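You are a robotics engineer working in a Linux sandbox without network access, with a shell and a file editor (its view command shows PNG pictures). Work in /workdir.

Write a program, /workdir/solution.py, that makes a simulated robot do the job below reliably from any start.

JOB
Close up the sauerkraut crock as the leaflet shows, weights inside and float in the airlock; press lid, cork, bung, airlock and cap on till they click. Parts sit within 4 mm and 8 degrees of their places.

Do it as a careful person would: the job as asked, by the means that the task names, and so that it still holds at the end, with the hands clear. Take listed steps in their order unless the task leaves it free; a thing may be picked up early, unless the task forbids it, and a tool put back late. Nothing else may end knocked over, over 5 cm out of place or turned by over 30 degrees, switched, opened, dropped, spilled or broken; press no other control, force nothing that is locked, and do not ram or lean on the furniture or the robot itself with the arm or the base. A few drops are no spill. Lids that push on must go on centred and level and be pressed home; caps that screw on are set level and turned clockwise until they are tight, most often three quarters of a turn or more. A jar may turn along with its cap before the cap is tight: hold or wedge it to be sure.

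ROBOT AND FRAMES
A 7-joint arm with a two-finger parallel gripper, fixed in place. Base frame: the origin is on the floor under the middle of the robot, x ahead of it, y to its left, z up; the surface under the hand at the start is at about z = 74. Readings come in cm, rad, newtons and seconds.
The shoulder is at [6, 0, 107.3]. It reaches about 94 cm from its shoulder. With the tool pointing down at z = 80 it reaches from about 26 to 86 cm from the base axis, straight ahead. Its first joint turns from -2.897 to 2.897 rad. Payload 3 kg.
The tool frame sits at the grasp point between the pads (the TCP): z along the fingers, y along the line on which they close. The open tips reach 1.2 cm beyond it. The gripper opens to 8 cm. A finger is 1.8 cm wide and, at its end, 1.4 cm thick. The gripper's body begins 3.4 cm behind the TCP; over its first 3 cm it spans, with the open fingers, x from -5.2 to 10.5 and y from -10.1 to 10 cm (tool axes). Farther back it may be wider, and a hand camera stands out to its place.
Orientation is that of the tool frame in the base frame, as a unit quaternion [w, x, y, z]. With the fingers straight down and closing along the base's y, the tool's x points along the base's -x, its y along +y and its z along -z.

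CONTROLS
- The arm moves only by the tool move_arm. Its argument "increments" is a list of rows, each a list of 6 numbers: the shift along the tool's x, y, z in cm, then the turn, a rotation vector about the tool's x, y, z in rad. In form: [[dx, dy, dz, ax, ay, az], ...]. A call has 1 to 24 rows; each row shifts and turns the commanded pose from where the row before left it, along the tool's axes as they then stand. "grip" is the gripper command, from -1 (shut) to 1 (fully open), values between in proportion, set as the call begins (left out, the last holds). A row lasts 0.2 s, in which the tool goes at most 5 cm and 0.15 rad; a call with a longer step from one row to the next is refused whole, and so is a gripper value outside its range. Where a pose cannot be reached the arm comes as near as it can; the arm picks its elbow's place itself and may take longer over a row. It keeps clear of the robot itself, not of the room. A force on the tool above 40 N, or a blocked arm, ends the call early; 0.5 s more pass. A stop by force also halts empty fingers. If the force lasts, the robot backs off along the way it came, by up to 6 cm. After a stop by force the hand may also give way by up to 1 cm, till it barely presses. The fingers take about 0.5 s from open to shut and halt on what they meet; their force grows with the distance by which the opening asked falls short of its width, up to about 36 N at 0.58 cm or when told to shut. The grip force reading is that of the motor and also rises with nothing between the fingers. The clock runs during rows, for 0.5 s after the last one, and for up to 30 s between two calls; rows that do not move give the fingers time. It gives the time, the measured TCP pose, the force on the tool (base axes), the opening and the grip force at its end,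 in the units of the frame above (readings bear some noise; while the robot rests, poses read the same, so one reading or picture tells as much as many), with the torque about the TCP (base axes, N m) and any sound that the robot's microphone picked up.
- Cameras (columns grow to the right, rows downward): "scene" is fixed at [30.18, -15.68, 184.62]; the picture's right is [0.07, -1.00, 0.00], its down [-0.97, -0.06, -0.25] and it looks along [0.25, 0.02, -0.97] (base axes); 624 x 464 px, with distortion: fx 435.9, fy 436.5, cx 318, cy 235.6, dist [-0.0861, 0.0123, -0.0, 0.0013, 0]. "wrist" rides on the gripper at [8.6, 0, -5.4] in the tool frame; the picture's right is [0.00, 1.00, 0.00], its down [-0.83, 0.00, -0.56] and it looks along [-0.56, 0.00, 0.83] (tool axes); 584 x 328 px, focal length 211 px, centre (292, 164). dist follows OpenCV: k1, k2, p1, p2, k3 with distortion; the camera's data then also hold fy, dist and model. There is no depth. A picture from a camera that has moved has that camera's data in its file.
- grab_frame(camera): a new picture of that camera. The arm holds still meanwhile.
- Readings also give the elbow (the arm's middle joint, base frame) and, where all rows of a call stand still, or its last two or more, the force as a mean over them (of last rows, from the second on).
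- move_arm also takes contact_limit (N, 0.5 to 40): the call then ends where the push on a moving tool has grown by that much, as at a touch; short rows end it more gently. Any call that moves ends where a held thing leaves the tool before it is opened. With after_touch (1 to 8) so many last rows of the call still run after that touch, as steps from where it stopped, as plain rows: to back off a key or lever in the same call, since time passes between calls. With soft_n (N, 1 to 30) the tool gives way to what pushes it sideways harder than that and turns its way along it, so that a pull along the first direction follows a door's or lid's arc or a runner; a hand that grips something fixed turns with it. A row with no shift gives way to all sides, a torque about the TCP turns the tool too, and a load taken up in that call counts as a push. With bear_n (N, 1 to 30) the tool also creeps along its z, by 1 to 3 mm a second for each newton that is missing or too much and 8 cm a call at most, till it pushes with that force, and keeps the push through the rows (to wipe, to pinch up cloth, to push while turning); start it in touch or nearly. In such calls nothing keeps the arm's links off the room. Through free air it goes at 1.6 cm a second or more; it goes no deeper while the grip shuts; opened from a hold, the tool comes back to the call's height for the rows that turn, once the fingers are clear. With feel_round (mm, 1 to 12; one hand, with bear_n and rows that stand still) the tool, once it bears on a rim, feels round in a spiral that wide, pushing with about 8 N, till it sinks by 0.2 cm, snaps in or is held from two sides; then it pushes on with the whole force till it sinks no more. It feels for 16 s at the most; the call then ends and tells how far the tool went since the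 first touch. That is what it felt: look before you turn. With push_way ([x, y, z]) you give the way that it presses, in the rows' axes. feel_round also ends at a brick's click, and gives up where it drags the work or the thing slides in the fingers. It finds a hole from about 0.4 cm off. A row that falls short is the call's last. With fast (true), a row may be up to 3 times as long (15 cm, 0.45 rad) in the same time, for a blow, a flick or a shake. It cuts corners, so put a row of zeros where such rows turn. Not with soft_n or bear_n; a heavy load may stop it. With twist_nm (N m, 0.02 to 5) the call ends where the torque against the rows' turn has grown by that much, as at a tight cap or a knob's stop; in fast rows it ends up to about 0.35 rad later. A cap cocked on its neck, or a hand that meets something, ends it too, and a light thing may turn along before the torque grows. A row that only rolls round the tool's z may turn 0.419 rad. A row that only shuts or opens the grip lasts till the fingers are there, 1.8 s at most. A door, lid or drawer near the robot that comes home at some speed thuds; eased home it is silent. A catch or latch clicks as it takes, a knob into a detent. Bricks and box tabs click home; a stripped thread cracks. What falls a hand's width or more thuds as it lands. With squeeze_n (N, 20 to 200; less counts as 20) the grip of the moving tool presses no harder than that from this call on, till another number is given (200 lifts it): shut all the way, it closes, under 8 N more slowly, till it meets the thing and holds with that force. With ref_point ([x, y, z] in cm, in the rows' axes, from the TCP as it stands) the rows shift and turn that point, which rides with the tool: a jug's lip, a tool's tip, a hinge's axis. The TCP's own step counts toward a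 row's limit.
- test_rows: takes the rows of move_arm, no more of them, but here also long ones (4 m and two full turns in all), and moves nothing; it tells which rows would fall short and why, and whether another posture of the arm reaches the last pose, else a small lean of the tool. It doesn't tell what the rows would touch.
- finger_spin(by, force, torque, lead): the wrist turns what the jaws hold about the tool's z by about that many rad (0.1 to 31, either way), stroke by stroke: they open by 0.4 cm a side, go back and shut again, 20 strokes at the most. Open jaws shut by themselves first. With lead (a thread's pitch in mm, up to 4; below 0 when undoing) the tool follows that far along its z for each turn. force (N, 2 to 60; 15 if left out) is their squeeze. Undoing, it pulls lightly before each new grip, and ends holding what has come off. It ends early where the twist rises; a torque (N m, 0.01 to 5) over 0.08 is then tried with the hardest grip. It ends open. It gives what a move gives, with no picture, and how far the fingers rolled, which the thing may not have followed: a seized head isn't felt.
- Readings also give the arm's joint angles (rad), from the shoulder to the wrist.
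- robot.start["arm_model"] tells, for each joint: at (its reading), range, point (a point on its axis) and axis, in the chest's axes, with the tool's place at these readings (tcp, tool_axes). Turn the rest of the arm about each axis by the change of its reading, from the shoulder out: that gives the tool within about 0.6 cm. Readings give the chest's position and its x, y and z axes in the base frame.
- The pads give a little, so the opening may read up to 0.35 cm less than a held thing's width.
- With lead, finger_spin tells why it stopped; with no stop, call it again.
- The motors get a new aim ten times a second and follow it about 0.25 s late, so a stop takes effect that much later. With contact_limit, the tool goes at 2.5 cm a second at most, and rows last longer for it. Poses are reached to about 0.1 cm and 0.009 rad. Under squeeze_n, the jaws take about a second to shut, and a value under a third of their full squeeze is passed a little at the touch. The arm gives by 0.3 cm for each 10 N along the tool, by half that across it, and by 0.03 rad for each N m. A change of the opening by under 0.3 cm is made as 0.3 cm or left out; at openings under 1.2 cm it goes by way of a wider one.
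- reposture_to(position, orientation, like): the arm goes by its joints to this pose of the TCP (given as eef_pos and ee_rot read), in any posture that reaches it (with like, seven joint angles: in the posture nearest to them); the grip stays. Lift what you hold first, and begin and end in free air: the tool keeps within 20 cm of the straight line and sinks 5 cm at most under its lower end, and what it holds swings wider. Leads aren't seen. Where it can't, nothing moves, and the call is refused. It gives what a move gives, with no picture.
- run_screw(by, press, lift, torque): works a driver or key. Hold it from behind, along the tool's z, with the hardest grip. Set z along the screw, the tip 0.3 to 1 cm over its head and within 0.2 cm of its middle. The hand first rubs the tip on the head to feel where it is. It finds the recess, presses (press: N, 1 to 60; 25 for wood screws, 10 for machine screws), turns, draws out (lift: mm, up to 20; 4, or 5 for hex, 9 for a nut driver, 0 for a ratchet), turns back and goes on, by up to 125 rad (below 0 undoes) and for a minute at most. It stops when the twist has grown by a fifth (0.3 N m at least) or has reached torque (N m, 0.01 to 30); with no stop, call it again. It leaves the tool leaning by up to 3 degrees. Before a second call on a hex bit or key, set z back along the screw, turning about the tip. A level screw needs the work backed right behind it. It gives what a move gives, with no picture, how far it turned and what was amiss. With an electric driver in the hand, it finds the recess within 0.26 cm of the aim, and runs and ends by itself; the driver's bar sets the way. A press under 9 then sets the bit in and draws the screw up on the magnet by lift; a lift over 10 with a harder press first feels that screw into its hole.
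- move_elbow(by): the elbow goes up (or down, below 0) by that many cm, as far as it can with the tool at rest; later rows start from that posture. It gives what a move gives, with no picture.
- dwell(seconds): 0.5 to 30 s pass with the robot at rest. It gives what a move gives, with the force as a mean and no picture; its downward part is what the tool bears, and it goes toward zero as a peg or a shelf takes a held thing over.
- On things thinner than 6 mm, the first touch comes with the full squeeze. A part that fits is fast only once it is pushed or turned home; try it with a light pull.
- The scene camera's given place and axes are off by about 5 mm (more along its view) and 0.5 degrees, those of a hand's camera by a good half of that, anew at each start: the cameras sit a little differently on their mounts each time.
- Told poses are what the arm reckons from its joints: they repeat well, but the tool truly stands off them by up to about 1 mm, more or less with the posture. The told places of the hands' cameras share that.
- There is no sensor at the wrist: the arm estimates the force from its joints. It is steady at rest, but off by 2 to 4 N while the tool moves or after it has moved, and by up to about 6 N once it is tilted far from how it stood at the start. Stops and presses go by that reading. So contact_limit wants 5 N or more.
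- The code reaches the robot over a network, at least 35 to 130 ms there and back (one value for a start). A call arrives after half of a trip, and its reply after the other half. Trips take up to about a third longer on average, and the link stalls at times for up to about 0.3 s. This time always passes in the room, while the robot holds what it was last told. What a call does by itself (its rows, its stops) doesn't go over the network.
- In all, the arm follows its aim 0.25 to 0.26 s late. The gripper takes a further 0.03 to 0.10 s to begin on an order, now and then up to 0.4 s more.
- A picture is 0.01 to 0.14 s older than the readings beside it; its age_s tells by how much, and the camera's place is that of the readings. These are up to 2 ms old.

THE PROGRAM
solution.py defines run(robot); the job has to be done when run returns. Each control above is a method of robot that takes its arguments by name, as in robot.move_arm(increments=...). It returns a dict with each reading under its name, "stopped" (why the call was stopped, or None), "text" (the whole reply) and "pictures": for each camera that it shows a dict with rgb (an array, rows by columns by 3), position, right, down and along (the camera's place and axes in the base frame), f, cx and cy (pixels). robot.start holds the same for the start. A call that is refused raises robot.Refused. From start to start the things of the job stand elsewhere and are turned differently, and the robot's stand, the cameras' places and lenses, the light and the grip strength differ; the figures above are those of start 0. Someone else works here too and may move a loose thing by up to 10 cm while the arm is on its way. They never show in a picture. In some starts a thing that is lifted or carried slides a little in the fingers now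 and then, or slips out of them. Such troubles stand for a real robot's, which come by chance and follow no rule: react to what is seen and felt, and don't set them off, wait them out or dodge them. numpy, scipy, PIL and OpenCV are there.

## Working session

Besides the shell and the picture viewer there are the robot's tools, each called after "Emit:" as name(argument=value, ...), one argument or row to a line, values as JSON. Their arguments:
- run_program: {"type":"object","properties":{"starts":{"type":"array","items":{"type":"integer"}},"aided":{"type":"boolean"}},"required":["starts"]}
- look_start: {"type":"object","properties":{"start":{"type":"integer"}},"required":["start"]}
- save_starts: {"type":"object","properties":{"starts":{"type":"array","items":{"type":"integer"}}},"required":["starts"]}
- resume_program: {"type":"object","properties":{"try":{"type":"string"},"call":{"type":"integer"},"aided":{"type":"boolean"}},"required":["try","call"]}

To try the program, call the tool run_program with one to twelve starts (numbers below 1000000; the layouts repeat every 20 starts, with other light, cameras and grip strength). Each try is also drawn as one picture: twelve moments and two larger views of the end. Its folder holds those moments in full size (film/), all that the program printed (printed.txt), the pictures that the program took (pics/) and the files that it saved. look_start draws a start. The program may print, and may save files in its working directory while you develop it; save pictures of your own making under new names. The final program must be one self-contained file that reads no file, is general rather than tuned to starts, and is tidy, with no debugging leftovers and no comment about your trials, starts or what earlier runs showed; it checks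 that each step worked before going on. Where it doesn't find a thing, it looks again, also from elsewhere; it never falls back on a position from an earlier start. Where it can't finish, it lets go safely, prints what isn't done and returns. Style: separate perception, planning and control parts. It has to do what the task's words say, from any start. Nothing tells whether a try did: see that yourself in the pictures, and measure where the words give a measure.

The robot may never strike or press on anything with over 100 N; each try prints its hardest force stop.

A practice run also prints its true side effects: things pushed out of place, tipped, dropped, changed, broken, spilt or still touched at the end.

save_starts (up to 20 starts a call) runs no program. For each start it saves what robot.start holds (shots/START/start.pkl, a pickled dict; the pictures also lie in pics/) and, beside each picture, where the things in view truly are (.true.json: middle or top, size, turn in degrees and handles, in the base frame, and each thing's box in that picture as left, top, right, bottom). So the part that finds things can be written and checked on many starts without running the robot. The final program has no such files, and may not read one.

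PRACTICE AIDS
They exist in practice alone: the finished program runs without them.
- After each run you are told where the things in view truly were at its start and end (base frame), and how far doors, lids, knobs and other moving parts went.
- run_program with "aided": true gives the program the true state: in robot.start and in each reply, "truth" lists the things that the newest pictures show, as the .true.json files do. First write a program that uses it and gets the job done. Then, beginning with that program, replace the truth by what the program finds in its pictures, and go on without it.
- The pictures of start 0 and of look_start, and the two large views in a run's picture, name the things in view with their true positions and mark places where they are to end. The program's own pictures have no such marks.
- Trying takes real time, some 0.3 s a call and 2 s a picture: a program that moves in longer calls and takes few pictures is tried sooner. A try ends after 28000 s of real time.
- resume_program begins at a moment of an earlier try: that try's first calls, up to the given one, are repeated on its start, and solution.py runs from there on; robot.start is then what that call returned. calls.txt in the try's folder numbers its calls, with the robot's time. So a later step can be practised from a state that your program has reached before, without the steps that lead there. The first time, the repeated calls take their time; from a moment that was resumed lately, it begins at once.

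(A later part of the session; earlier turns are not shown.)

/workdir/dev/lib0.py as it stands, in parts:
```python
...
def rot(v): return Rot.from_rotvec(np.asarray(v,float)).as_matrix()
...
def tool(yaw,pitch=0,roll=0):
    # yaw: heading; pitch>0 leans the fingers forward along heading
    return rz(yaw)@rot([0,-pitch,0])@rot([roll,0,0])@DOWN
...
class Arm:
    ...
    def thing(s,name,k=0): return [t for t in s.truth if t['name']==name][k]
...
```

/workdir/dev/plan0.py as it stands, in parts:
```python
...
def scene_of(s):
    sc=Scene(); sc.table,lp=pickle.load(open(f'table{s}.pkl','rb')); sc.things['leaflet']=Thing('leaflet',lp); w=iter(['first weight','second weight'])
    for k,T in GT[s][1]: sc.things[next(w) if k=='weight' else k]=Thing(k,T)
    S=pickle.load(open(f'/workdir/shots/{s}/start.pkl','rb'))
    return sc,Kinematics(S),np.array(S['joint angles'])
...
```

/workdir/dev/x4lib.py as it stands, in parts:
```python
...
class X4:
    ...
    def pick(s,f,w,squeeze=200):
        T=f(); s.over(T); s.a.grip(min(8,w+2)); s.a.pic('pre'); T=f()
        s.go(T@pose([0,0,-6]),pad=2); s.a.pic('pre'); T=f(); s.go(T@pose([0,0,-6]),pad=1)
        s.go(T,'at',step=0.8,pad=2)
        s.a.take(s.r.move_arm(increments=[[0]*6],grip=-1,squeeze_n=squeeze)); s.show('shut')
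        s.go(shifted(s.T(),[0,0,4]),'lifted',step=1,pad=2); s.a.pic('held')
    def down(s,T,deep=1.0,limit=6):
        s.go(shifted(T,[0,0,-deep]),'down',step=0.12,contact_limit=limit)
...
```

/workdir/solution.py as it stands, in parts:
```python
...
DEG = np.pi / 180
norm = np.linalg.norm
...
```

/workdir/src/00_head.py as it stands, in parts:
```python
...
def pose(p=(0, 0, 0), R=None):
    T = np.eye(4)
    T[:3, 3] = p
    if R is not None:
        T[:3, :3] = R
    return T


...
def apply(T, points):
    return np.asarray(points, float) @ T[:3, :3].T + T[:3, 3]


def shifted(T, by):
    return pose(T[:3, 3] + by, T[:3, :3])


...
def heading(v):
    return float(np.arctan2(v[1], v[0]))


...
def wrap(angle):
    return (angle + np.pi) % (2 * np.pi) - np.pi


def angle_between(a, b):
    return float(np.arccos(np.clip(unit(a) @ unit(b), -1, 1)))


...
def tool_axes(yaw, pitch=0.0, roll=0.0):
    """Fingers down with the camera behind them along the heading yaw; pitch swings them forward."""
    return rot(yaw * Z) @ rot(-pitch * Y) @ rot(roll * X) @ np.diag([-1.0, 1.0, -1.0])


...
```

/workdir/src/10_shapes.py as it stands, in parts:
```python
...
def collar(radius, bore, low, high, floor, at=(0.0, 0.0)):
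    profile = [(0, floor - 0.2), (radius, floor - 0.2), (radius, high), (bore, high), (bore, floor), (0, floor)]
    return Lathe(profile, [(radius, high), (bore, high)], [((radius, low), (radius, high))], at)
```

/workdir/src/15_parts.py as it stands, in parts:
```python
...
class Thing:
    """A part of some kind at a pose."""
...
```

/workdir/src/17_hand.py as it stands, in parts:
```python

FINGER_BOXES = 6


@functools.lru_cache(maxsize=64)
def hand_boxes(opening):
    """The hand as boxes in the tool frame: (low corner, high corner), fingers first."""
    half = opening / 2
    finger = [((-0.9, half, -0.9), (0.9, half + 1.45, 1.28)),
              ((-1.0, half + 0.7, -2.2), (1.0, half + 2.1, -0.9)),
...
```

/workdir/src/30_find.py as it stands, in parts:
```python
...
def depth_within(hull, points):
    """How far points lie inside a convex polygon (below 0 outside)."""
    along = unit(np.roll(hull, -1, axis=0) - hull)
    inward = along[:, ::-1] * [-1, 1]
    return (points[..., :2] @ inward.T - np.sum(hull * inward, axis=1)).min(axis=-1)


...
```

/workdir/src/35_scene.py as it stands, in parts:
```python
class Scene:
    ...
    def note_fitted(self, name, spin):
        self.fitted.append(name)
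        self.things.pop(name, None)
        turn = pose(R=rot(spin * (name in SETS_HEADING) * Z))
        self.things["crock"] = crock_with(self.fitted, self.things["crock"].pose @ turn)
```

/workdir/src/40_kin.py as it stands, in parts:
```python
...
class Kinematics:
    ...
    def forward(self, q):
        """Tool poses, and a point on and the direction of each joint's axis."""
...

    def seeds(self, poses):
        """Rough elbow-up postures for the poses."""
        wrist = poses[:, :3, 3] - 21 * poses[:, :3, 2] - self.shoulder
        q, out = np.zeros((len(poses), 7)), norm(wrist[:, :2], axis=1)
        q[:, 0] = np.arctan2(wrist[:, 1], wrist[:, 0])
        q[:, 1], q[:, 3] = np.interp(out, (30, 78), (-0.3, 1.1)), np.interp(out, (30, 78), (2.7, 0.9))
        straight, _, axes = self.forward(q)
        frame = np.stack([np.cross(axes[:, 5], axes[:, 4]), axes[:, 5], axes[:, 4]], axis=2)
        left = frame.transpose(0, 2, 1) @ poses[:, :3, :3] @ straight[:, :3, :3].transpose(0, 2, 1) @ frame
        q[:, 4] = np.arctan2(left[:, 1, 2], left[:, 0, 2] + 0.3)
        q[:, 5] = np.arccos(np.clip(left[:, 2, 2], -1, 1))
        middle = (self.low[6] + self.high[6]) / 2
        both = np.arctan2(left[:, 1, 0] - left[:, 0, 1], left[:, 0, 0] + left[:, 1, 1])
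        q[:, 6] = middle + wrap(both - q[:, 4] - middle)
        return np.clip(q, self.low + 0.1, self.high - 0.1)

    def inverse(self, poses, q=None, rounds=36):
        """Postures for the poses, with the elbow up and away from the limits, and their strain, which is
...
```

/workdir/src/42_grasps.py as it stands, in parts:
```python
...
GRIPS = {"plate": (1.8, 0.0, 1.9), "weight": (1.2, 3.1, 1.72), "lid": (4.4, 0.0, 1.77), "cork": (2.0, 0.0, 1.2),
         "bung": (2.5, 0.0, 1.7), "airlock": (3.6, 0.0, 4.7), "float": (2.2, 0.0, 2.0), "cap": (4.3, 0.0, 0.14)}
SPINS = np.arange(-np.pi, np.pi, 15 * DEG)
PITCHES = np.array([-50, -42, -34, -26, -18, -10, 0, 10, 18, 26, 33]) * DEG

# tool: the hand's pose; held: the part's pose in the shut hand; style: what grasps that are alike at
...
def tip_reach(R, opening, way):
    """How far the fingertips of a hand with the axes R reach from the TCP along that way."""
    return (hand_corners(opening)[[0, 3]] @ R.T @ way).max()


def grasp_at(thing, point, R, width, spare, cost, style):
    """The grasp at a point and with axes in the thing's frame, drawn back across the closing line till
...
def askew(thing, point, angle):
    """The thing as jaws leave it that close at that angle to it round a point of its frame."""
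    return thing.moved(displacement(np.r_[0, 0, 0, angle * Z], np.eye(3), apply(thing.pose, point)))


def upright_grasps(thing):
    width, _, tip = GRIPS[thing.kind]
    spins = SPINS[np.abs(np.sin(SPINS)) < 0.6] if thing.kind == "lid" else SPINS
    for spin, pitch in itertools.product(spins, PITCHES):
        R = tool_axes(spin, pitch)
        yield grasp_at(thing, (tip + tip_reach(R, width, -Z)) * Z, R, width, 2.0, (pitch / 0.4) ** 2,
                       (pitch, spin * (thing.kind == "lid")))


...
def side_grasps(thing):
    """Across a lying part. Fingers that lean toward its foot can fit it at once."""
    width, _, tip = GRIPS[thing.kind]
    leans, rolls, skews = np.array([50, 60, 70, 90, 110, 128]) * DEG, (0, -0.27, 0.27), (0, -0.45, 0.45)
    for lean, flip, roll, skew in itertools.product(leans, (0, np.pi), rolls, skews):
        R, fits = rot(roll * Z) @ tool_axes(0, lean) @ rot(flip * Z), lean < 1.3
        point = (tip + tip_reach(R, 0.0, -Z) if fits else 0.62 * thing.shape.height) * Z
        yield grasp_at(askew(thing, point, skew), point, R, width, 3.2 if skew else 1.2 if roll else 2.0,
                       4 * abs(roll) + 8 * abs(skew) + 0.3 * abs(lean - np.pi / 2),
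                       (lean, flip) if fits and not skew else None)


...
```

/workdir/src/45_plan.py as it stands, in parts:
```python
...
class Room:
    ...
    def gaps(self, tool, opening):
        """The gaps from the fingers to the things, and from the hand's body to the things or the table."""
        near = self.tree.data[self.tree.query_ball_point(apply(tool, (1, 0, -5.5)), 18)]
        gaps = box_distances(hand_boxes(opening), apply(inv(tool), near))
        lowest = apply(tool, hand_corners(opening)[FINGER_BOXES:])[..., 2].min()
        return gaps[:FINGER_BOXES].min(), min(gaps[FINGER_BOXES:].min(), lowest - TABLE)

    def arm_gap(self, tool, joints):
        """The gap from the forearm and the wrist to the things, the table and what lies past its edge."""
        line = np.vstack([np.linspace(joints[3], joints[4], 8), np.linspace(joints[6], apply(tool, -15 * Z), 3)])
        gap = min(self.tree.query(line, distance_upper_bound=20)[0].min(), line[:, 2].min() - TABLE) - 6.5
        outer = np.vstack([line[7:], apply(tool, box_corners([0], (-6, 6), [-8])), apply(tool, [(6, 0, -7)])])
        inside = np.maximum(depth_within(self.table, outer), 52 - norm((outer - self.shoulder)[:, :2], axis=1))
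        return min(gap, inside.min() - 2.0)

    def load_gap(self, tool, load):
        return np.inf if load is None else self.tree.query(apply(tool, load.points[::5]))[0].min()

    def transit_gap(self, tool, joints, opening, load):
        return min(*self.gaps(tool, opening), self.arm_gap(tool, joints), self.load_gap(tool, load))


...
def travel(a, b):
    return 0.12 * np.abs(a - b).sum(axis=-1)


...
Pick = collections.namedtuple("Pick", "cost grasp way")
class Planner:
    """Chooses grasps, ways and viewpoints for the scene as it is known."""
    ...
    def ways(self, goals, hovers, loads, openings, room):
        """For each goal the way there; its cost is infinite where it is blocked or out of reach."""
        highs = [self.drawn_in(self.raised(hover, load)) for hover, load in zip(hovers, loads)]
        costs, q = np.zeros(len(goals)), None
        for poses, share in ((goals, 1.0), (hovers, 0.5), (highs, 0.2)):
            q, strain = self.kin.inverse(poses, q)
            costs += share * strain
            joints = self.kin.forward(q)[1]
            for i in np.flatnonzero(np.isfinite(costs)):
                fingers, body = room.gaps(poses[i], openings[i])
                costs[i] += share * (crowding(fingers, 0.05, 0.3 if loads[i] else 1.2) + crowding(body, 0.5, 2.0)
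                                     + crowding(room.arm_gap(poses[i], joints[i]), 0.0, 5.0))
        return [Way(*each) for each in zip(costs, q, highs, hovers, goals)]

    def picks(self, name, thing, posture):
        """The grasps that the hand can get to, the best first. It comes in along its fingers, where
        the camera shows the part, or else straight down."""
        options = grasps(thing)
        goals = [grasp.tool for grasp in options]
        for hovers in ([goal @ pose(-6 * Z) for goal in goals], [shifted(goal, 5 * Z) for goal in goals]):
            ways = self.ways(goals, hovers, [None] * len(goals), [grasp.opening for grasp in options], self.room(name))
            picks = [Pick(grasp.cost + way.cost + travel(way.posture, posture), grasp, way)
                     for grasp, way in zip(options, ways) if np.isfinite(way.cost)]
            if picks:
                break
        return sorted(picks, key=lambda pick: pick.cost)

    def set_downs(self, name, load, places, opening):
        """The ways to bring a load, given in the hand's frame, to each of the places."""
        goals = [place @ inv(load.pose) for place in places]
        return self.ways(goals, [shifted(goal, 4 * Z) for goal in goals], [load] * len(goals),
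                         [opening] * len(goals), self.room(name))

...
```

View /workdir/view/t.png

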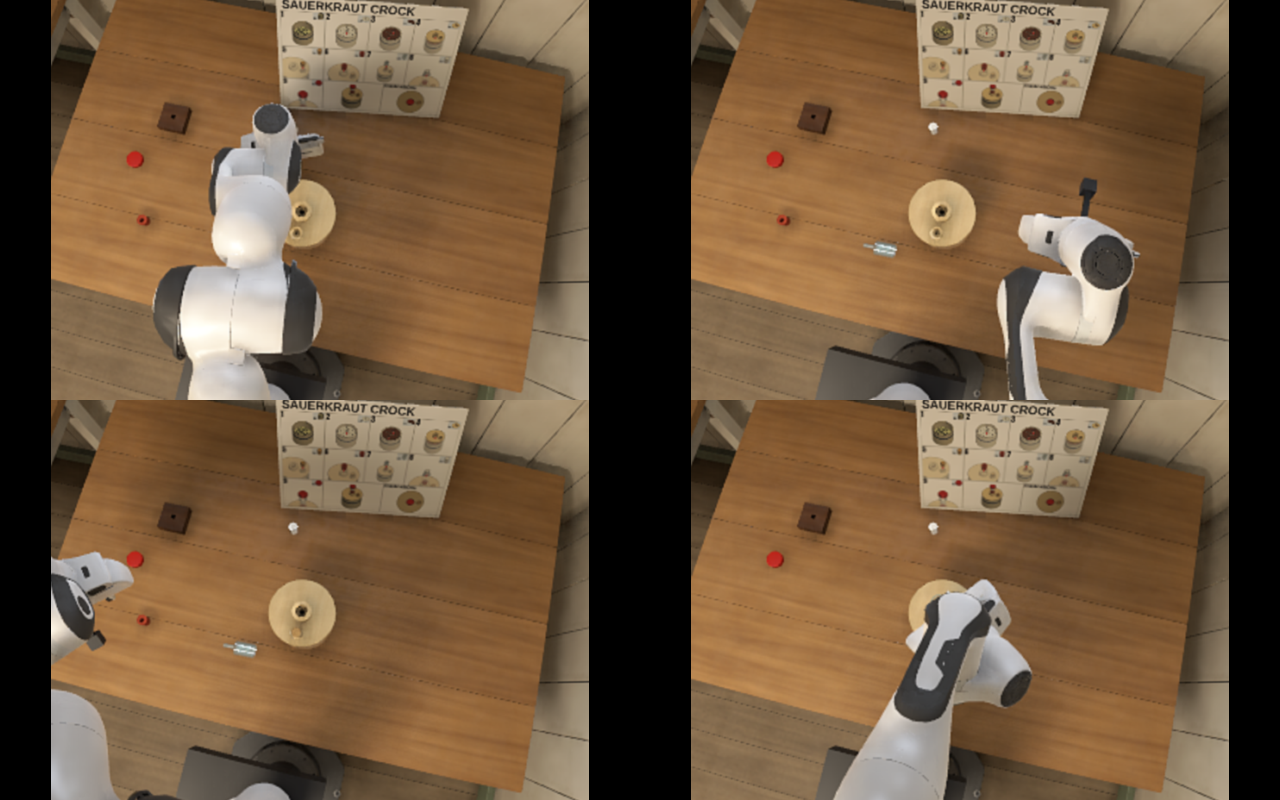

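```bash
cd /workdir/src; python - <<'E'
s=open('40_kin.py').read()
s=s.replace('''    def seeds(self, poses):''','''    def balls(self, q):
        """The middles of ARM_BALLS for each posture."""
        tools, points, axes = self.forward(q)
        forearm = points[:, 4, None] + FOREARM[:, :1] * axes[:, 4, None] + FOREARM[:, 1:2] * axes[:, 5, None]
        wrist = tools[:, None, :3, 3] + WRIST[:, :1] * tools[:, None, :3, 2] + WRIST[:, 1:2] * tools[:, None, :3, 1]
        return np.concatenate([forearm, wrist], axis=1)

    def seeds(self, poses):''').replace('"""The middles of ARM_BALLS for each posture."""','"""The middles of the balls of FOREARM and WRIST for each posture."""')
open('40_kin.py','w').write(s)
s=open('17_hand.py').read()
s=s.replace('''FINGER_BOXES = 6
''','''FINGER_BOXES = 6

# The arm as balls: how far along the link, how far to its side, and the radius.
FOREARM = np.array([(-37, 0, 7), (-30, 0, 6.2), (-23, 0, 6), (-17, 3.5, 5.2), (-11, 7, 4.8), (-5.5, 8, 4.8),
                    (0, 8, 5.4), (0, 3.5, 5.4), (0, -1, 5.2)])
WRIST = np.array([(-22, 0, 5), (-17, 0, 5), (-12, 5.5, 4.6), (-12, -5.5, 4.6), (-7, 6, 4.6), (-7, -6, 4.6)])
BALL_RADII = np.r_[FOREARM[:, 2], WRIST[:, 2]]
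''')
open('17_hand.py','w').write(s)
s=open('45_plan.py').read()
a=s.index('    def arm_gap'); b=s.index('    def load_gap')
s=s[:a]+'''    def arm_gap(self, balls):
        """The gap from the forearm and the wrist to the things, the table and what lies past its edge."""
        free = np.minimum(self.tree.query(balls, distance_upper_bound=20)[0], balls[:, 2] - TABLE)
        inside = np.maximum(depth_within(self.table, balls) + 3, 56 - norm((balls - self.shoulder)[:, :2], axis=1))
        return (np.minimum(free, inside) - BALL_RADII)[:-2].min()

'''+s[b:]
s=s.replace("tool, joints, opening, load","tool, balls, opening, load").replace("self.arm_gap(tool, joints)","self.arm_gap(balls)").replace("joints = self.kin.forward(q)[1]","balls = self.kin.balls(q)").replace("room.arm_gap(poses[i], joints[i]), 0.0, 5.0","room.arm_gap(balls[i]), 0.3, 4.0").replace("BALL_RADII)[:-2].min()","BALL_RADII).min()")
open('45_plan.py','w').write(s)
s=open('17_hand.py').read()
s=s.replace(", (-7, 6, 4.6), (-7, -6, 4.6)])","])").replace("(-12, 5.5, 4.6), (-12, -5.5, 4.6)","(-13, 5.5, 4.4), (-13, -5.5, 4.4)")
open('17_hand.py','w').write(s)
s=open('42_grasps.py').read()
s=s.replace("(0, -0.27, 0.27), (0, -0.45, 0.45)","(0, -0.27, 0.27), np.arange(-2, 3) * 0.38").replace("3.2 if skew else 1.2 if roll else 2.0","(1.2 if roll else 2.0) + 3 * abs(skew)")
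open('42_grasps.py','w').write(s)
E
cd ../dev; cat > plan2.py <<'E'
from plan0 import *
from scipy.optimize import minimize
rng=np.random.default_rng(0)
for s,name in [(1,'airlock'),(12,'cap'),(14,'airlock')]:
    sc,K,q=scene_of(s); P=Planner(K,sc); th=sc.things[name]; 
    print(s,'picks early',[(round(p.cost,1),round(p.grasp.cost,1)) for p in P.picks(name,th,q)[:4]])
    for n in list(sc.things):
        if n not in ('crock','leaflet','stand',name): sc.things.pop(n)
    room=P.room(name)
    tgt=apply(th.pose,5.45*Z) if name=='airlock' else th.middle
    tip=np.array([0,0,1.9 if name=='airlock' else 0.9])
    def parts(x):
        T=K.forward(x[None])[0][0]; p=apply(T,tip)
        return T,p,room.gaps(T,6.5)[1],room.arm_gap(K.balls(x[None])[0]),np.r_[x-K.low,K.high-x].min()
    def f(x):
        T,p,b,a,l=parts(x); tz=tgt[2]+(0.3 if name=='cap' else 0)
        return 3*np.sum((p-[*tgt[:2],tz])**2)+300*T[2,1]**2+20*max(0.7-b,0)**2-min(a,4)+300*max(.1-l,0)**2+100*max(.6-x[3],0)**2
    R=[]
    for k in range(14):
        x=np.array([heading(tgt-K.shoulder),1.45,0,.7,0,.3,-3.1*(k%2)])+rng.normal(size=7)*[.1,.05,.8,.05,.8,.1,.4]
        r=minimize(f,x,method='BFGS',options=dict(maxiter=150)); R.append((r.fun,r.x))
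    for fv,x in sorted(R,key=lambda r:r[0])[:5]:
        T,p,b,a,l=parts(x); print('  ',round(fv,1),'miss',(p-tgt).round(1),'body',round(b,1),'arm',round(a,1),'tilt',round(np.degrees(angle_between(T[:3,2],-Z))),'yawrel',round(np.degrees(wrap(heading(T[:3,2])-heading(tgt-K.shoulder)))),x.round(2))
E
OMP_NUM_THREADS=1 python plan2.py
```

```text
1 picks early []
   -0.1 miss [-0.2 -0.2  0.2] body 0.7 arm 0.6 tilt 29 yawrel 0 [ 1.08  1.49 -0.35  0.59  0.46  0.61 -3.25]
   0.0 miss [-0.2 -0.2  0.2] body 0.7 arm 0.4 tilt 28 yawrel -1 [ 0.92  1.47  0.09  0.59 -0.14  0.59 -3.06]
   0.1 miss [-0.1 -0.2  0.2] body 0.7 arm 0.3 tilt 28 yawrel -1 [ 0.89  1.47  0.18  0.59 -0.25  0.6  -3.03]
   13.3 miss [ 0.1 -1.1  1.1] body 0.2 arm 2.8 tilt 25 yawrel 4 [ 1.03  1.52 -0.32  0.47  0.43  0.76 -3.48]
   16.5 miss [-0.5  0.3  1.2] body 0.0 arm -0.8 tilt 47 yawrel 18 [0.93 1.34 0.11 0.89 0.82 0.2  2.05]
12 picks early [(np.float64(8.9), np.float64(3.4)), (np.float64(9.0), np.float64(3.4)), (np.float64(12.1), np.float64(4.8))]
   -4.0 miss [0.  0.  0.3] body 2.6 arm 5.4 tilt 33 yawrel 1 [ 0.21  1.51  0.15  0.6  -0.21  0.46 -3.09]
   -4.0 miss [-0.   0.   0.3] body 2.1 arm 4.0 tilt 37 yawrel 20 [ 0.    1.6   0.68  0.6  -0.54  0.47 -3.53]
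   -4.0 miss [-0.  -0.   0.3] body 0.9 arm 4.0 tilt 47 yawrel 34 [0.07 1.56 0.46 0.6  0.36 0.46 1.95]
   -4.0 miss [0.  0.  0.3] body 1.6 arm 4.3 tilt 41 yawrel -19 [ 0.47  1.51 -0.44  0.74  0.12  0.3  -2.6 ]
   -4.0 miss [-0.  -0.   0.3] body 1.7 arm 4.0 tilt 40 yawrel -6 [ 0.26  1.45 -0.01  0.77 -0.25  0.23 -2.81]
14 picks early []
   -4.0 miss [ 0. -0. -0.] body 0.7 arm 6.1 tilt 41 yawrel -63 [ 0.57  1.43 -0.43  0.69 -0.35  0.9  -1.57]
   -0.6 miss [-0.6  0.1  0.6] body 0.6 arm 6.0 tilt 35 yawrel -58 [ 0.39  1.27 -0.02  0.87 -0.74  0.85  1.68]
   22.2 miss [-0.7  1.1  0.3] body 0.5 arm 4.0 tilt 14 yawrel -35 [-0.01  1.63  1.29  0.59 -1.57  1.22 -3.65]
   57.1 miss [-2.1  0.6  3.2] body -0.2 arm 8.0 tilt 49 yawrel -58 [ 0.84  1.28 -0.7   1.15 -0.3   0.64  1.58]
   66.0 miss [-0.9  0.7  3.5] body 0.1 arm 5.8 tilt 17 yawrel -60 [ 0.48  1.39 -0.38  0.57  0.12  1.09 -3.21]
```

```bash
cd /workdir/src; python - <<'E'
s=open('42_grasps.py').read()
a=s.index('def upright_grasps')
s=s[:a]+'''def upright_grasps(thing, pitches, skews):
    """Round the axis, with the fingers well away from the lid's small collar."""
    width, _, tip = GRIPS[thing.kind]
    spins = SPINS[np.abs(np.sin(SPINS)) < 0.6] if thing.kind == "lid" else SPINS
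    for spin, pitch in itertools.product(spins, pitches):
        R = tool_axes(spin, pitch)
        yield grasp_at(thing, (tip + tip_reach(R, width, -Z)) * Z, R, width, 2.0, (pitch / 0.4) ** 2,
                       (pitch, spin * (thing.kind == "lid")))


def weight_grasps(thing, pitches, skews):
    """Across the rib; along it or askew only to move the weight on the table."""
    width, out, tip = GRIPS["weight"]
    for spin, pitch, skew in itertools.product(SPINS[::6], pitches, 0.4 * skews):
        R, across = tool_axes(spin, pitch), abs(np.sin(spin)) > 0.5
        point = (0, out if across else out + 0.2, tip + tip_reach(R, width, -Z))
        yield grasp_at(askew(thing, point, skew), point, R, width if across else 3.2, 2.0 + 2 * abs(skew),
                       (pitch / 0.4) ** 2 + 8 * abs(skew) + (not across),
                       (pitch, spin) if across and not skew else None)


def side_grasps(thing, pitches, skews):
    """Across a lying part. Fingers that lean toward its foot can fit it at once."""
    width, _, tip = GRIPS[thing.kind]
    leans, rolls = np.array([50, 60, 70, 90, 110, 120, 130]) * DEG, (0, -0.27, 0.27)
    for lean, flip, roll, skew in itertools.product(leans, (0, np.pi), rolls, 0.8 * skews):
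        R, fits = rot(roll * Z) @ tool_axes(0, lean) @ rot(flip * Z), lean < 1.3 and not skew
        point = (tip + tip_reach(R, 0.0, -Z) if fits else 0.65 * thing.shape.height) * Z
        yield grasp_at(askew(thing, point, skew), point, R, width, (1.2 if roll else 2.0) + 3 * abs(skew),
                       4 * abs(roll) + 8 * abs(skew) + 0.3 * abs(lean - np.pi / 2), (lean, flip) if fits else None)


def end_grasps(thing, pitches, skews):
    """End to end on a lying part; on the airlock the fingertips stop short of the stem."""
    low, short, asides = (2.9, 1.9, (0, -1.2, 1.2)) if thing.kind == "airlock" else (0.0, 0.0, (0,))
    for side, pitch, skew, aside in itertools.product((-1, 1), pitches, 0.25 * skews, asides):
        point = (low + thing.shape.height) / 2 * Z
        turned = askew(thing, point, skew)
        R = turned.pose[:3, :3].T @ tool_axes(heading(turned.pose[:3, 2]) + side * np.pi / 2, pitch)
        yield grasp_at(turned, point + R @ (aside, 0, -short), R, thing.shape.height - low, 2.0,
                       2 + (pitch / 0.6) ** 2 + 8 * abs(skew) + abs(aside), None)


def grasps(thing, thorough):
    """The grasps to be tried on a thing: the plain ones, or many more."""
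    pitches = np.arange(-48, 37, 4 if thorough else 12) * DEG
    skews = np.linspace(-1, 1, 7) if thorough else np.zeros(1)
    sorts = (side_grasps, end_grasps) if thing.lies else (weight_grasps if thing.kind == "weight" else upright_grasps,)
    return [grasp for sort in sorts for grasp in sort(thing, pitches, skews) if grasp]


'''
s=s.replace('''PITCHES = np.array([-50, -42, -34, -26, -18, -10, 0, 10, 18, 26, 33]) * DEG
''','')
open('42_grasps.py','w').write(s)
s=open('45_plan.py').read()
a=s.index('    def picks'); b=s.index('    def set_downs')
s=s[:a]+'''    def picks(self, name, thing, posture):
        """The grasps that the hand can get to, the best first. It comes in along its fingers, where
        the camera shows the part, or else straight down."""
        picks, room = [], self.room(name)
        for thorough, from_above in ((False, False), (True, False), (True, True)):
            options = grasps(thing, thorough)
            goals = [grasp.tool for grasp in options]
            hovers = [shifted(goal, 5 * Z) if from_above else goal @ pose(-6 * Z) for goal in goals]
            ways = self.ways(goals, hovers, [None] * len(goals), [grasp.opening for grasp in options], room)
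            picks += [Pick(grasp.cost + way.cost + from_above + travel(way.posture, posture), grasp, way)
                      for grasp, way in zip(options, ways) if np.isfinite(way.cost)]
            if any(pick.cost < 4 for pick in picks):
                break
        return sorted(picks, key=lambda pick: pick.cost)

'''+s[b:]
open('45_plan.py','w').write(s)
E
cd ../dev; cat > plan1.py <<'E'
from plan0 import *
for s,name in [(1,'airlock'),(12,'cap'),(14,'airlock'),(15,'second weight'),(9,'float'),(10,'airlock')]:
    sc,K,q=scene_of(s); P=Planner(K,sc)
    th=sc.things[name]; room=P.room(name); G=grasps(th,True); t0=time.time(); pk=P.picks(name,th,q)
    print(s,name,len(G),'picks',len(pk),round(time.time()-t0,1))
    for p in pk[:3]:
        g=p.grasp; q1,st=K.inverse([g.tool],p.way.posture); print('   cost %.1f g %.1f w'%(p.cost,g.cost),g.width,'tilt',round(np.degrees(angle_between(g.tool[:3,2],-Z))),'camlow',g.tool[2,0]<0,'gaps',np.round(room.gaps(g.tool,g.opening),1),'arm %.1f'%room.arm_gap(K.balls(q1)[0]),q1[0].round(2))
    if not pk:
      q,st=K.inverse([g.tool for g in G]); gaps=np.array([room.gaps(g.tool,g.opening) for g in G]); ag=np.array([room.arm_gap(b) for b in K.balls(q)])
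      I=np.flatnonzero(np.isfinite(st)); I=I[np.argsort(-np.minimum(np.minimum(gaps[I,0]+.45,gaps[I,1]),ag[I]))][:5]
      for i in I: g=G[i]; print('   w',g.width,'gc %.1f'%g.cost,'tilt',round(np.degrees(angle_between(g.tool[:3,2],-Z))),'camlow',g.tool[2,0]<0,'gaps',gaps[i],'arm',round(ag[i],1),'strain',round(st[i],1),q[i])
E
OMP_NUM_THREADS=1 python plan1.py
```

```text
1 airlock 1106 picks 0 2.7
   w 5.1 gc 4.5 tilt 28 camlow True gaps [4.403 0.008] arm -0.5 strain 2.6 [ 0.981  1.472 -0.013  0.581 -0.269  0.647  0.555]
   w 5.1 gc 4.5 tilt 28 camlow False gaps [4.403 0.088] arm -0.5 strain 2.6 [ 0.982  1.473 -0.013  0.58  -0.269  0.647 -2.587]
   w 5.1 gc 5.9 tilt 28 camlow False gaps [3.855 1.293] arm -0.6 strain 1.2 [ 0.965  1.412 -0.006  0.706 -0.16   0.549 -2.834]
   w 5.1 gc 5.2 tilt 28 camlow False gaps [4.148 0.76 ] arm -0.6 strain 1.6 [ 0.972  1.432 -0.009  0.662 -0.223  0.587 -2.702]
   w 5.1 gc 5.2 tilt 28 camlow True gaps [ 4.148 -0.624] arm -0.6 strain 1.6 [ 0.972  1.432 -0.009  0.662 -0.223  0.587  0.439]
12 cap 528 picks 14 1.3
   cost 7.7 g 3.0 w 4.3 tilt 40 camlow False gaps [7.5 1.8] arm 4.3 [ 0.18  1.52  0.21  0.66 -0.05  0.29 -3.4 ]
   cost 7.9 g 3.0 w 4.3 tilt 40 camlow False gaps [7.5 1.8] arm 4.3 [ 0.18  1.52  0.21  0.66 -0.05  0.29 -3.4 ]
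   cost 8.7 g 2.5 w 4.3 tilt 36 camlow False gaps [7.6 2.3] arm 5.1 [ 0.22  1.59  0.14  0.49  0.02  0.45 -3.4 ]
14 airlock 1106 picks 0 3.2
   w 3.6 gc 4.5 tilt 40 camlow False gaps [ 0.67  -1.228] arm 3.7 strain 0.1 [ 0.358  1.311 -0.013  0.882 -0.897  0.721 -1.553]
   w 3.6 gc 3.4 tilt 42 camlow False gaps [ 1.615 -1.332] arm 3.5 strain 0.1 [ 0.372  1.31  -0.011  0.863 -0.941  0.773 -1.896]
   w 3.6 gc 3.4 tilt 42 camlow True gaps [ 1.615 -1.454] arm 3.5 strain 0.1 [ 0.372  1.31  -0.011  0.863 -0.941  0.773  1.245]
   w 3.6 gc 4.5 tilt 40 camlow True gaps [ 0.67  -1.642] arm 3.7 strain 0.1 [ 0.358  1.311 -0.013  0.882 -0.897  0.721  1.589]
   w 3.6 gc 3.4 tilt 33 camlow True gaps [ 1.551 -1.645] arm 3.0 strain 2.6 [ 0.378  1.449 -0.015  0.574 -0.64   0.962  0.975]
15 second weight 616 picks 69 1.4
   cost 3.4 g 2.3 w 1.2 tilt 8 camlow True gaps [5.4 2. ] arm 4.6 [ 0.47  1.31  0.    0.77  0.04  0.93 -0.24]
   cost 3.5 g 1.2 w 1.2 tilt 8 camlow True gaps [5.8 1.2] arm 4.2 [ 0.47  1.31  0.    0.75  0.06  0.95 -0.39]
   cost 3.8 g 2.4 w 1.2 tilt 12 camlow True gaps [5.4 1.3] arm 3.9 [ 0.47  1.23  0.    0.93  0.07  0.78 -0.27]
9 float 528 picks 2 0.7
   cost 3.6 g 0.3 w 2.2 tilt 12 camlow False gaps [4.2 0.9] arm 3.0 [-0.25  0.82  0.18  1.75 -0.16  0.39 -3.33]
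   cost 4.2 g 0.3 w 2.2 tilt 12 camlow False gaps [4.3 0.7] arm 2.4 [-0.07  0.8   0.    1.75  0.    0.37 -3.14]
10 airlock 1106 picks 3 0.4
   cost 3.2 g 1.2 w 3.6 tilt 33 camlow False gaps [0.5 1.2] arm 7.6 [ 0.83  0.57 -0.    2.17 -1.33  0.55 -0.26]
   cost 4.4 g 1.2 w 3.6 tilt 25 camlow False gaps [0.4 0.8] arm 8.3 [ 0.75  0.56 -0.01  2.2  -1.29  0.34 -0.35]
   cost 6.1 g 1.1 w 3.6 tilt 15 camlow True gaps [0.1 2.4] arm 4.5 [ 0.76  0.57  0.02  2.34  0.06 -0.04  1.48]
```

```bash
cd /workdir/src; python - <<'E'
s=open('42_grasps.py').read()
a=s.index('def side_grasps'); b=s.index('def grasps(')
s=s[:a]+'''def side_grasps(thing, pitches, skews):
    """Across a lying part, or the airlock's stem. Fingers that lean toward the foot can fit it at once."""
    width, _, tip = GRIPS[thing.kind]
    leans, rolls = np.array([50, 60, 70, 90, 110, 120, 130]) * DEG, (0, -0.27, 0.27)
    for lean, flip, roll, skew in itertools.product(leans, (0, np.pi), rolls, 0.8 * skews):
        R, fits = rot(roll * Z) @ tool_axes(0, lean) @ rot(flip * Z), lean < 1.3 and not skew
        point = (tip + tip_reach(R, 0.0, -Z) if fits else 0.65 * thing.shape.height) * Z
        cost = 4 * abs(roll) + 8 * abs(skew) + 0.3 * abs(lean - np.pi / 2)
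        yield grasp_at(askew(thing, point, skew), point, R, width, (1.2 if roll else 2.0) + 3 * abs(skew), cost,
                       (lean, flip) if fits else None)
        if thing.kind == "airlock":
            yield grasp_at(askew(thing, 1.3 * Z, skew), 1.3 * Z, R, 0.9, 1.6 + 2 * abs(skew), cost + 2.5, None)


def end_grasps(thing, pitches, skews):
    """End to end on a lying part; on the airlock the fingertips stop short of the stem."""
    low, offsets = 0.0, [(0, 0, 0)]
    if thing.kind == "airlock":
        low, offsets = 2.9, [(0, 0, -1.9), (-0.9, 0, -2.35), (0.9, 0, -2.35)]
    for side, pitch, skew, offset in itertools.product((-1, 1), pitches, 0.25 * skews, offsets):
        point = (low + thing.shape.height) / 2 * Z
        turned = askew(thing, point, skew)
        R = turned.pose[:3, :3].T @ tool_axes(heading(turned.pose[:3, 2]) + side * np.pi / 2, pitch)
        yield grasp_at(turned, point + R @ offset, R, thing.shape.height - low, 2.0,
                       2 + (pitch / 0.6) ** 2 + 8 * abs(skew) + 2 * abs(offset[0]), None)


'''+s[b:]
open('42_grasps.py','w').write(s)
s=open('45_plan.py').read()
s=s.replace('''            options = grasps(thing, thorough)
''','''            options = [grasp for grasp in grasps(thing, thorough)
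                       if room.load_gap(grasp.tool, Thing(thing.kind, grasp.held)) > min(apart_now, 0.5) - 0.1]
''').replace('''        picks, room = [], self.room(name)
''','''        picks, room = [], self.room(name)
        apart_now = room.load_gap(np.eye(4), thing)
''').replace("room.arm_gap(balls[i]), 0.3, 4.0","room.arm_gap(balls[i]), 0.0, 4.0")
open('45_plan.py','w').write(s)
E
cd ../dev; sed -i "s/,(15,'second weight'),(9,'float'),(10,'airlock')\]/,(10,'airlock'),(11,'airlock'),(12,'airlock'),(15,'airlock'),(19,'airlock')]/; s/pk\[:3\]/pk[:2]/" plan1.py; OMP_NUM_THREADS=1 python plan1.py
```

```text
1 airlock 1400 picks 0 3.3
   w 5.1 gc 5.1 tilt 28 camlow False gaps [4.439 0.387] arm 0.0 strain 2.2 [ 0.981  1.45  -0.011  0.609 -0.272  0.642 -2.585]
   w 5.1 gc 5.1 tilt 28 camlow True gaps [4.439 0.023] arm 0.0 strain 2.2 [ 0.981  1.449 -0.011  0.609 -0.272  0.642  0.557]
   w 5.1 gc 6.5 tilt 28 camlow False gaps [3.923 1.461] arm -0.0 strain 1.0 [ 0.965  1.396 -0.006  0.721 -0.16   0.55  -2.834]
   w 5.1 gc 5.8 tilt 28 camlow False gaps [4.226 0.985] arm -0.0 strain 1.4 [ 0.972  1.415 -0.008  0.68  -0.224  0.586 -2.702]
   w 5.1 gc 6.7 tilt 32 camlow False gaps [3.576 2.038] arm -0.5 strain 3.3 [ 0.964  1.5   -0.012  0.538 -0.17   0.56  -2.83 ]
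12 cap 528 picks 15 1.4
   cost 7.7 g 3.0 w 4.3 tilt 40 camlow False gaps [7.5 1.8] arm 4.3 [ 0.18  1.52  0.21  0.66 -0.05  0.29 -3.4 ]
   cost 7.9 g 3.0 w 4.3 tilt 40 camlow False gaps [7.5 1.8] arm 4.3 [ 0.18  1.52  0.21  0.66 -0.05  0.29 -3.4 ]
14 airlock 1400 picks 0 5.3
   w 0.9 gc 9.0 tilt 20 camlow True gaps [2.388 0.708] arm 4.4 strain 0.0 [ 0.358  1.242 -0.005  0.924 -0.418  0.897  1.477]
   w 0.9 gc 8.0 tilt 33 camlow False gaps [2.936 0.065] arm 6.1 strain 0.5 [ 0.413  1.32  -0.005  0.783 -0.668  1.067 -1.859]
   w 0.9 gc 10.1 tilt 25 camlow True gaps [1.927 0.015] arm 4.3 strain 0.0 [ 0.328  1.089 -0.029  1.274 -0.48   0.446  1.638]
   w 0.9 gc 8.1 tilt 42 camlow False gaps [ 2.922 -0.108] arm 6.2 strain 0.0 [ 0.427  1.256 -0.008  0.938 -0.904  0.975 -1.67 ]
   w 0.9 gc 6.9 tilt 30 camlow False gaps [ 2.873 -0.17 ] arm 4.6 strain 0.0 [ 0.359  1.15  -0.018  1.147 -0.708  0.651 -1.653]
10 airlock 1400 picks 16 0.5
   cost 3.1 g 2.5 w 0.9 tilt 0 camlow False gaps [0.9 2.6] arm 7.5 [ 0.84  0.58 -0.    2.18 -0.    0.38  1.61]
   cost 3.2 g 1.2 w 3.6 tilt 33 camlow False gaps [0.5 1.2] arm 7.6 [ 0.83  0.57 -0.    2.17 -1.33  0.55 -0.26]
11 airlock 1400 picks 172 2.4
   cost 4.0 g 2.9 w 5.1 tilt 32 camlow False gaps [5.3 2.1] arm 7.6 [ 0.33  1.35  0.    0.83 -0.36  0.45 -2.56]
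   cost 4.3 g 2.7 w 5.1 tilt 28 camlow True gaps [5.6 1.7] arm 8.5 [ 0.33  1.4  -0.    0.71 -0.25  0.58  0.48]
12 airlock 1400 picks 9 0.5
   cost 3.6 g 3.1 w 5.1 tilt 36 camlow False gaps [5.1 2.4] arm 8.7 [ 0.49  0.87 -0.    1.54 -0.5   1.21 -0.58]
   cost 4.9 g 4.3 w 5.1 tilt 24 camlow False gaps [5.4 1.6] arm 10.2 [ 0.45  0.78 -0.    1.68 -0.4   0.98 -0.64]
15 airlock 1400 picks 14 0.3
   cost 3.4 g 2.5 w 5.1 tilt 24 camlow True gaps [5.4 3.5] arm 5.2 [ 0.82  1.32 -0.    0.78 -0.42  0.78  1.05]
   cost 3.8 g 2.5 w 5.1 tilt 24 camlow False gaps [5.4 3.5] arm 5.2 [ 0.82  1.32 -0.    0.78 -0.42  0.78 -2.09]
19 airlock 1400 picks 178 5.7
   cost 3.8 g 3.4 w 5.1 tilt 40 camlow False gaps [4.4 1.9] arm 8.8 [ 0.16  0.75 -0.    1.8  -0.85  0.98 -0.71]
   cost 4.1 g 3.6 w 5.1 tilt 44 camlow False gaps [4.5 2.7] arm 8.1 [ 0.18  0.78 -0.    1.77 -0.89  1.05 -0.68]
```

```bash
cd /workdir/dev; cat > plan3.py <<'E'
from plan0 import *
rng=np.random.default_rng(0)
s,name=14,'airlock'
sc,K,q=scene_of(s); P=Planner(K,sc); th=sc.things[name]
print({n:(t.middle-th.middle).round(0)[:2].tolist() for n,t in sc.things.items() if norm(t.middle-th.middle)<30})
for n in SEATS:
    if n==name: break
    sc.note_fitted(n,0)
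room=P.room(name); G=[];X_=[]
for k in range(9000):
    lean,flip,roll,skew,h,short=rng.uniform(90,140)*DEG,rng.integers(2)*np.pi,rng.uniform(-.3,.3),rng.uniform(-1.1,.3),rng.choice([0.8,1.3,3.8,4.5,5.2]),rng.uniform(0,.7)
    R=rot(roll*Z)@tool_axes(0,lean)@rot(flip*Z); w=.9 if h<2 else 3.6
    g=grasp_at(askew(th,h*Z,skew),h*Z-short*R[:,2],R,w,1.6+2.5*abs(skew),0,None)
    if g: G.append(g); X_.append((np.degrees(lean),flip,roll,skew,h,short))
gaps=np.array([room.gaps(g.tool,g.opening) for g in G]); I=np.flatnonzero((gaps[:,0]>0)&(gaps[:,1]>0))
q,st=K.inverse([G[i].tool for i in I]); hq,hs=K.inverse([G[i].tool@pose(-6*Z) for i in I],q)
o=[j for j in np.argsort(-gaps[I,1]) if np.isfinite(st[j])]
for j in o[:14]:
    i=I[j]; g=G[i]; print(np.round(X_[i],2),gaps[i].round(1),'load %.1f'%room.load_gap(g.tool,Thing('airlock',g.held)),'hover',np.round(room.gaps(g.tool@pose(-6*Z),g.opening),1),'up',np.round(room.gaps(shifted(g.tool,5*Z),g.opening),1),round(st[j],1),round(hs[j],1))
print([ (np.round(X_[I[j]],2).tolist(),gaps[I[j],1].round(1)) for j in o if X_[I[j]][4]>2][:4])
E
OMP_NUM_THREADS=1 python plan3.py
```

```text
{'crock': [-1.0, -13.0], 'float': [-27.0, -12.0], 'cap': [-15.0, -10.0], 'stand': [-13.0, 3.0], 'airlock': [0.0, 0.0]}
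[108.59   0.     0.01  -1.07   1.3    0.56] [1.9 1.9] load 0.1 hover [4.5 4. ] up [4.4 2. ] 0.8 0.1
[107.58   0.    -0.05  -0.98   0.8    0.08] [1.8 1.9] load 0.1 hover [4.3 3.5] up [4.1 1.6] 1.5 0.4
[107.99   0.    -0.03  -1.01   1.3    0.2 ] [2.  1.8] load 0.1 hover [4.5 3.5] up [4.2 1.5] 2.3 0.5
[106.56   0.     0.05  -1.06   0.8    0.63] [1.5 1.8] load 0.1 hover [4.2 3.8] up [4.1 2. ] 0.1 0.1
[111.97   0.     0.01  -1.08   0.8    0.52] [1.5 1.7] load 0.1 hover [4.  4.9] up [4.  2.6] 0.6 0.2
[113.38   0.     0.01  -1.06   1.3    0.66] [1.8 1.7] load 0.0 hover [4.3 5. ] up [4.4 2.6] 0.8 0.2
[110.17   0.    -0.01  -0.91   1.3    0.56] [2.2 1.6] load 0.2 hover [4.5 3.7] up [3.9 1.5] 0.2 0.0
[104.68   0.     0.07  -0.96   0.8    0.7 ] [1.7 1.6] load 0.2 hover [4.3 3. ] up [4.2 1.3] 0.0 0.0
[112.68   0.    -0.08  -0.91   0.8    0.67] [2.  1.6] load 0.2 hover [4.6 4.7] up [4.1 2.4] 1.0 0.3
[109.27   0.    -0.03  -0.98   0.8    0.1 ] [1.6 1.6] load 0.1 hover [4.1 3.8] up [4.1 1.8] 0.7 0.1
[111.17   0.    -0.07  -0.99   0.8    0.19] [1.8 1.6] load 0.1 hover [4.3 4.4] up [4.2 2.1] 2.5 0.8
[108.17   0.     0.05  -1.05   0.8    0.46] [1.4 1.6] load 0.2 hover [4. 4.] up [4. 2.] 0.1 0.1
[109.76   0.     0.02  -0.95   0.8    0.35] [1.5 1.5] load 0.2 hover [4.  3.9] up [4.1 1.8] 0.0 0.0
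[110.87   0.     0.01  -0.93   1.3    0.52] [2.  1.5] load 0.2 hover [4.4 3.9] up [3.9 1.6] 0.1 0.0
[([114.46, 0.0, 0.11, -0.92, 3.8, 0.15], np.float64(0.6)), ([126.74, 3.14, -0.05, -0.75, 3.8, 0.66], np.float64(0.6)), ([121.42, 0.0, 0.03, -0.9, 3.8, 0.48], np.float64(0.6)), ([119.8, 0.0, 0.06, -0.83, 3.8, 0.54], np.float64(0.5))]
```

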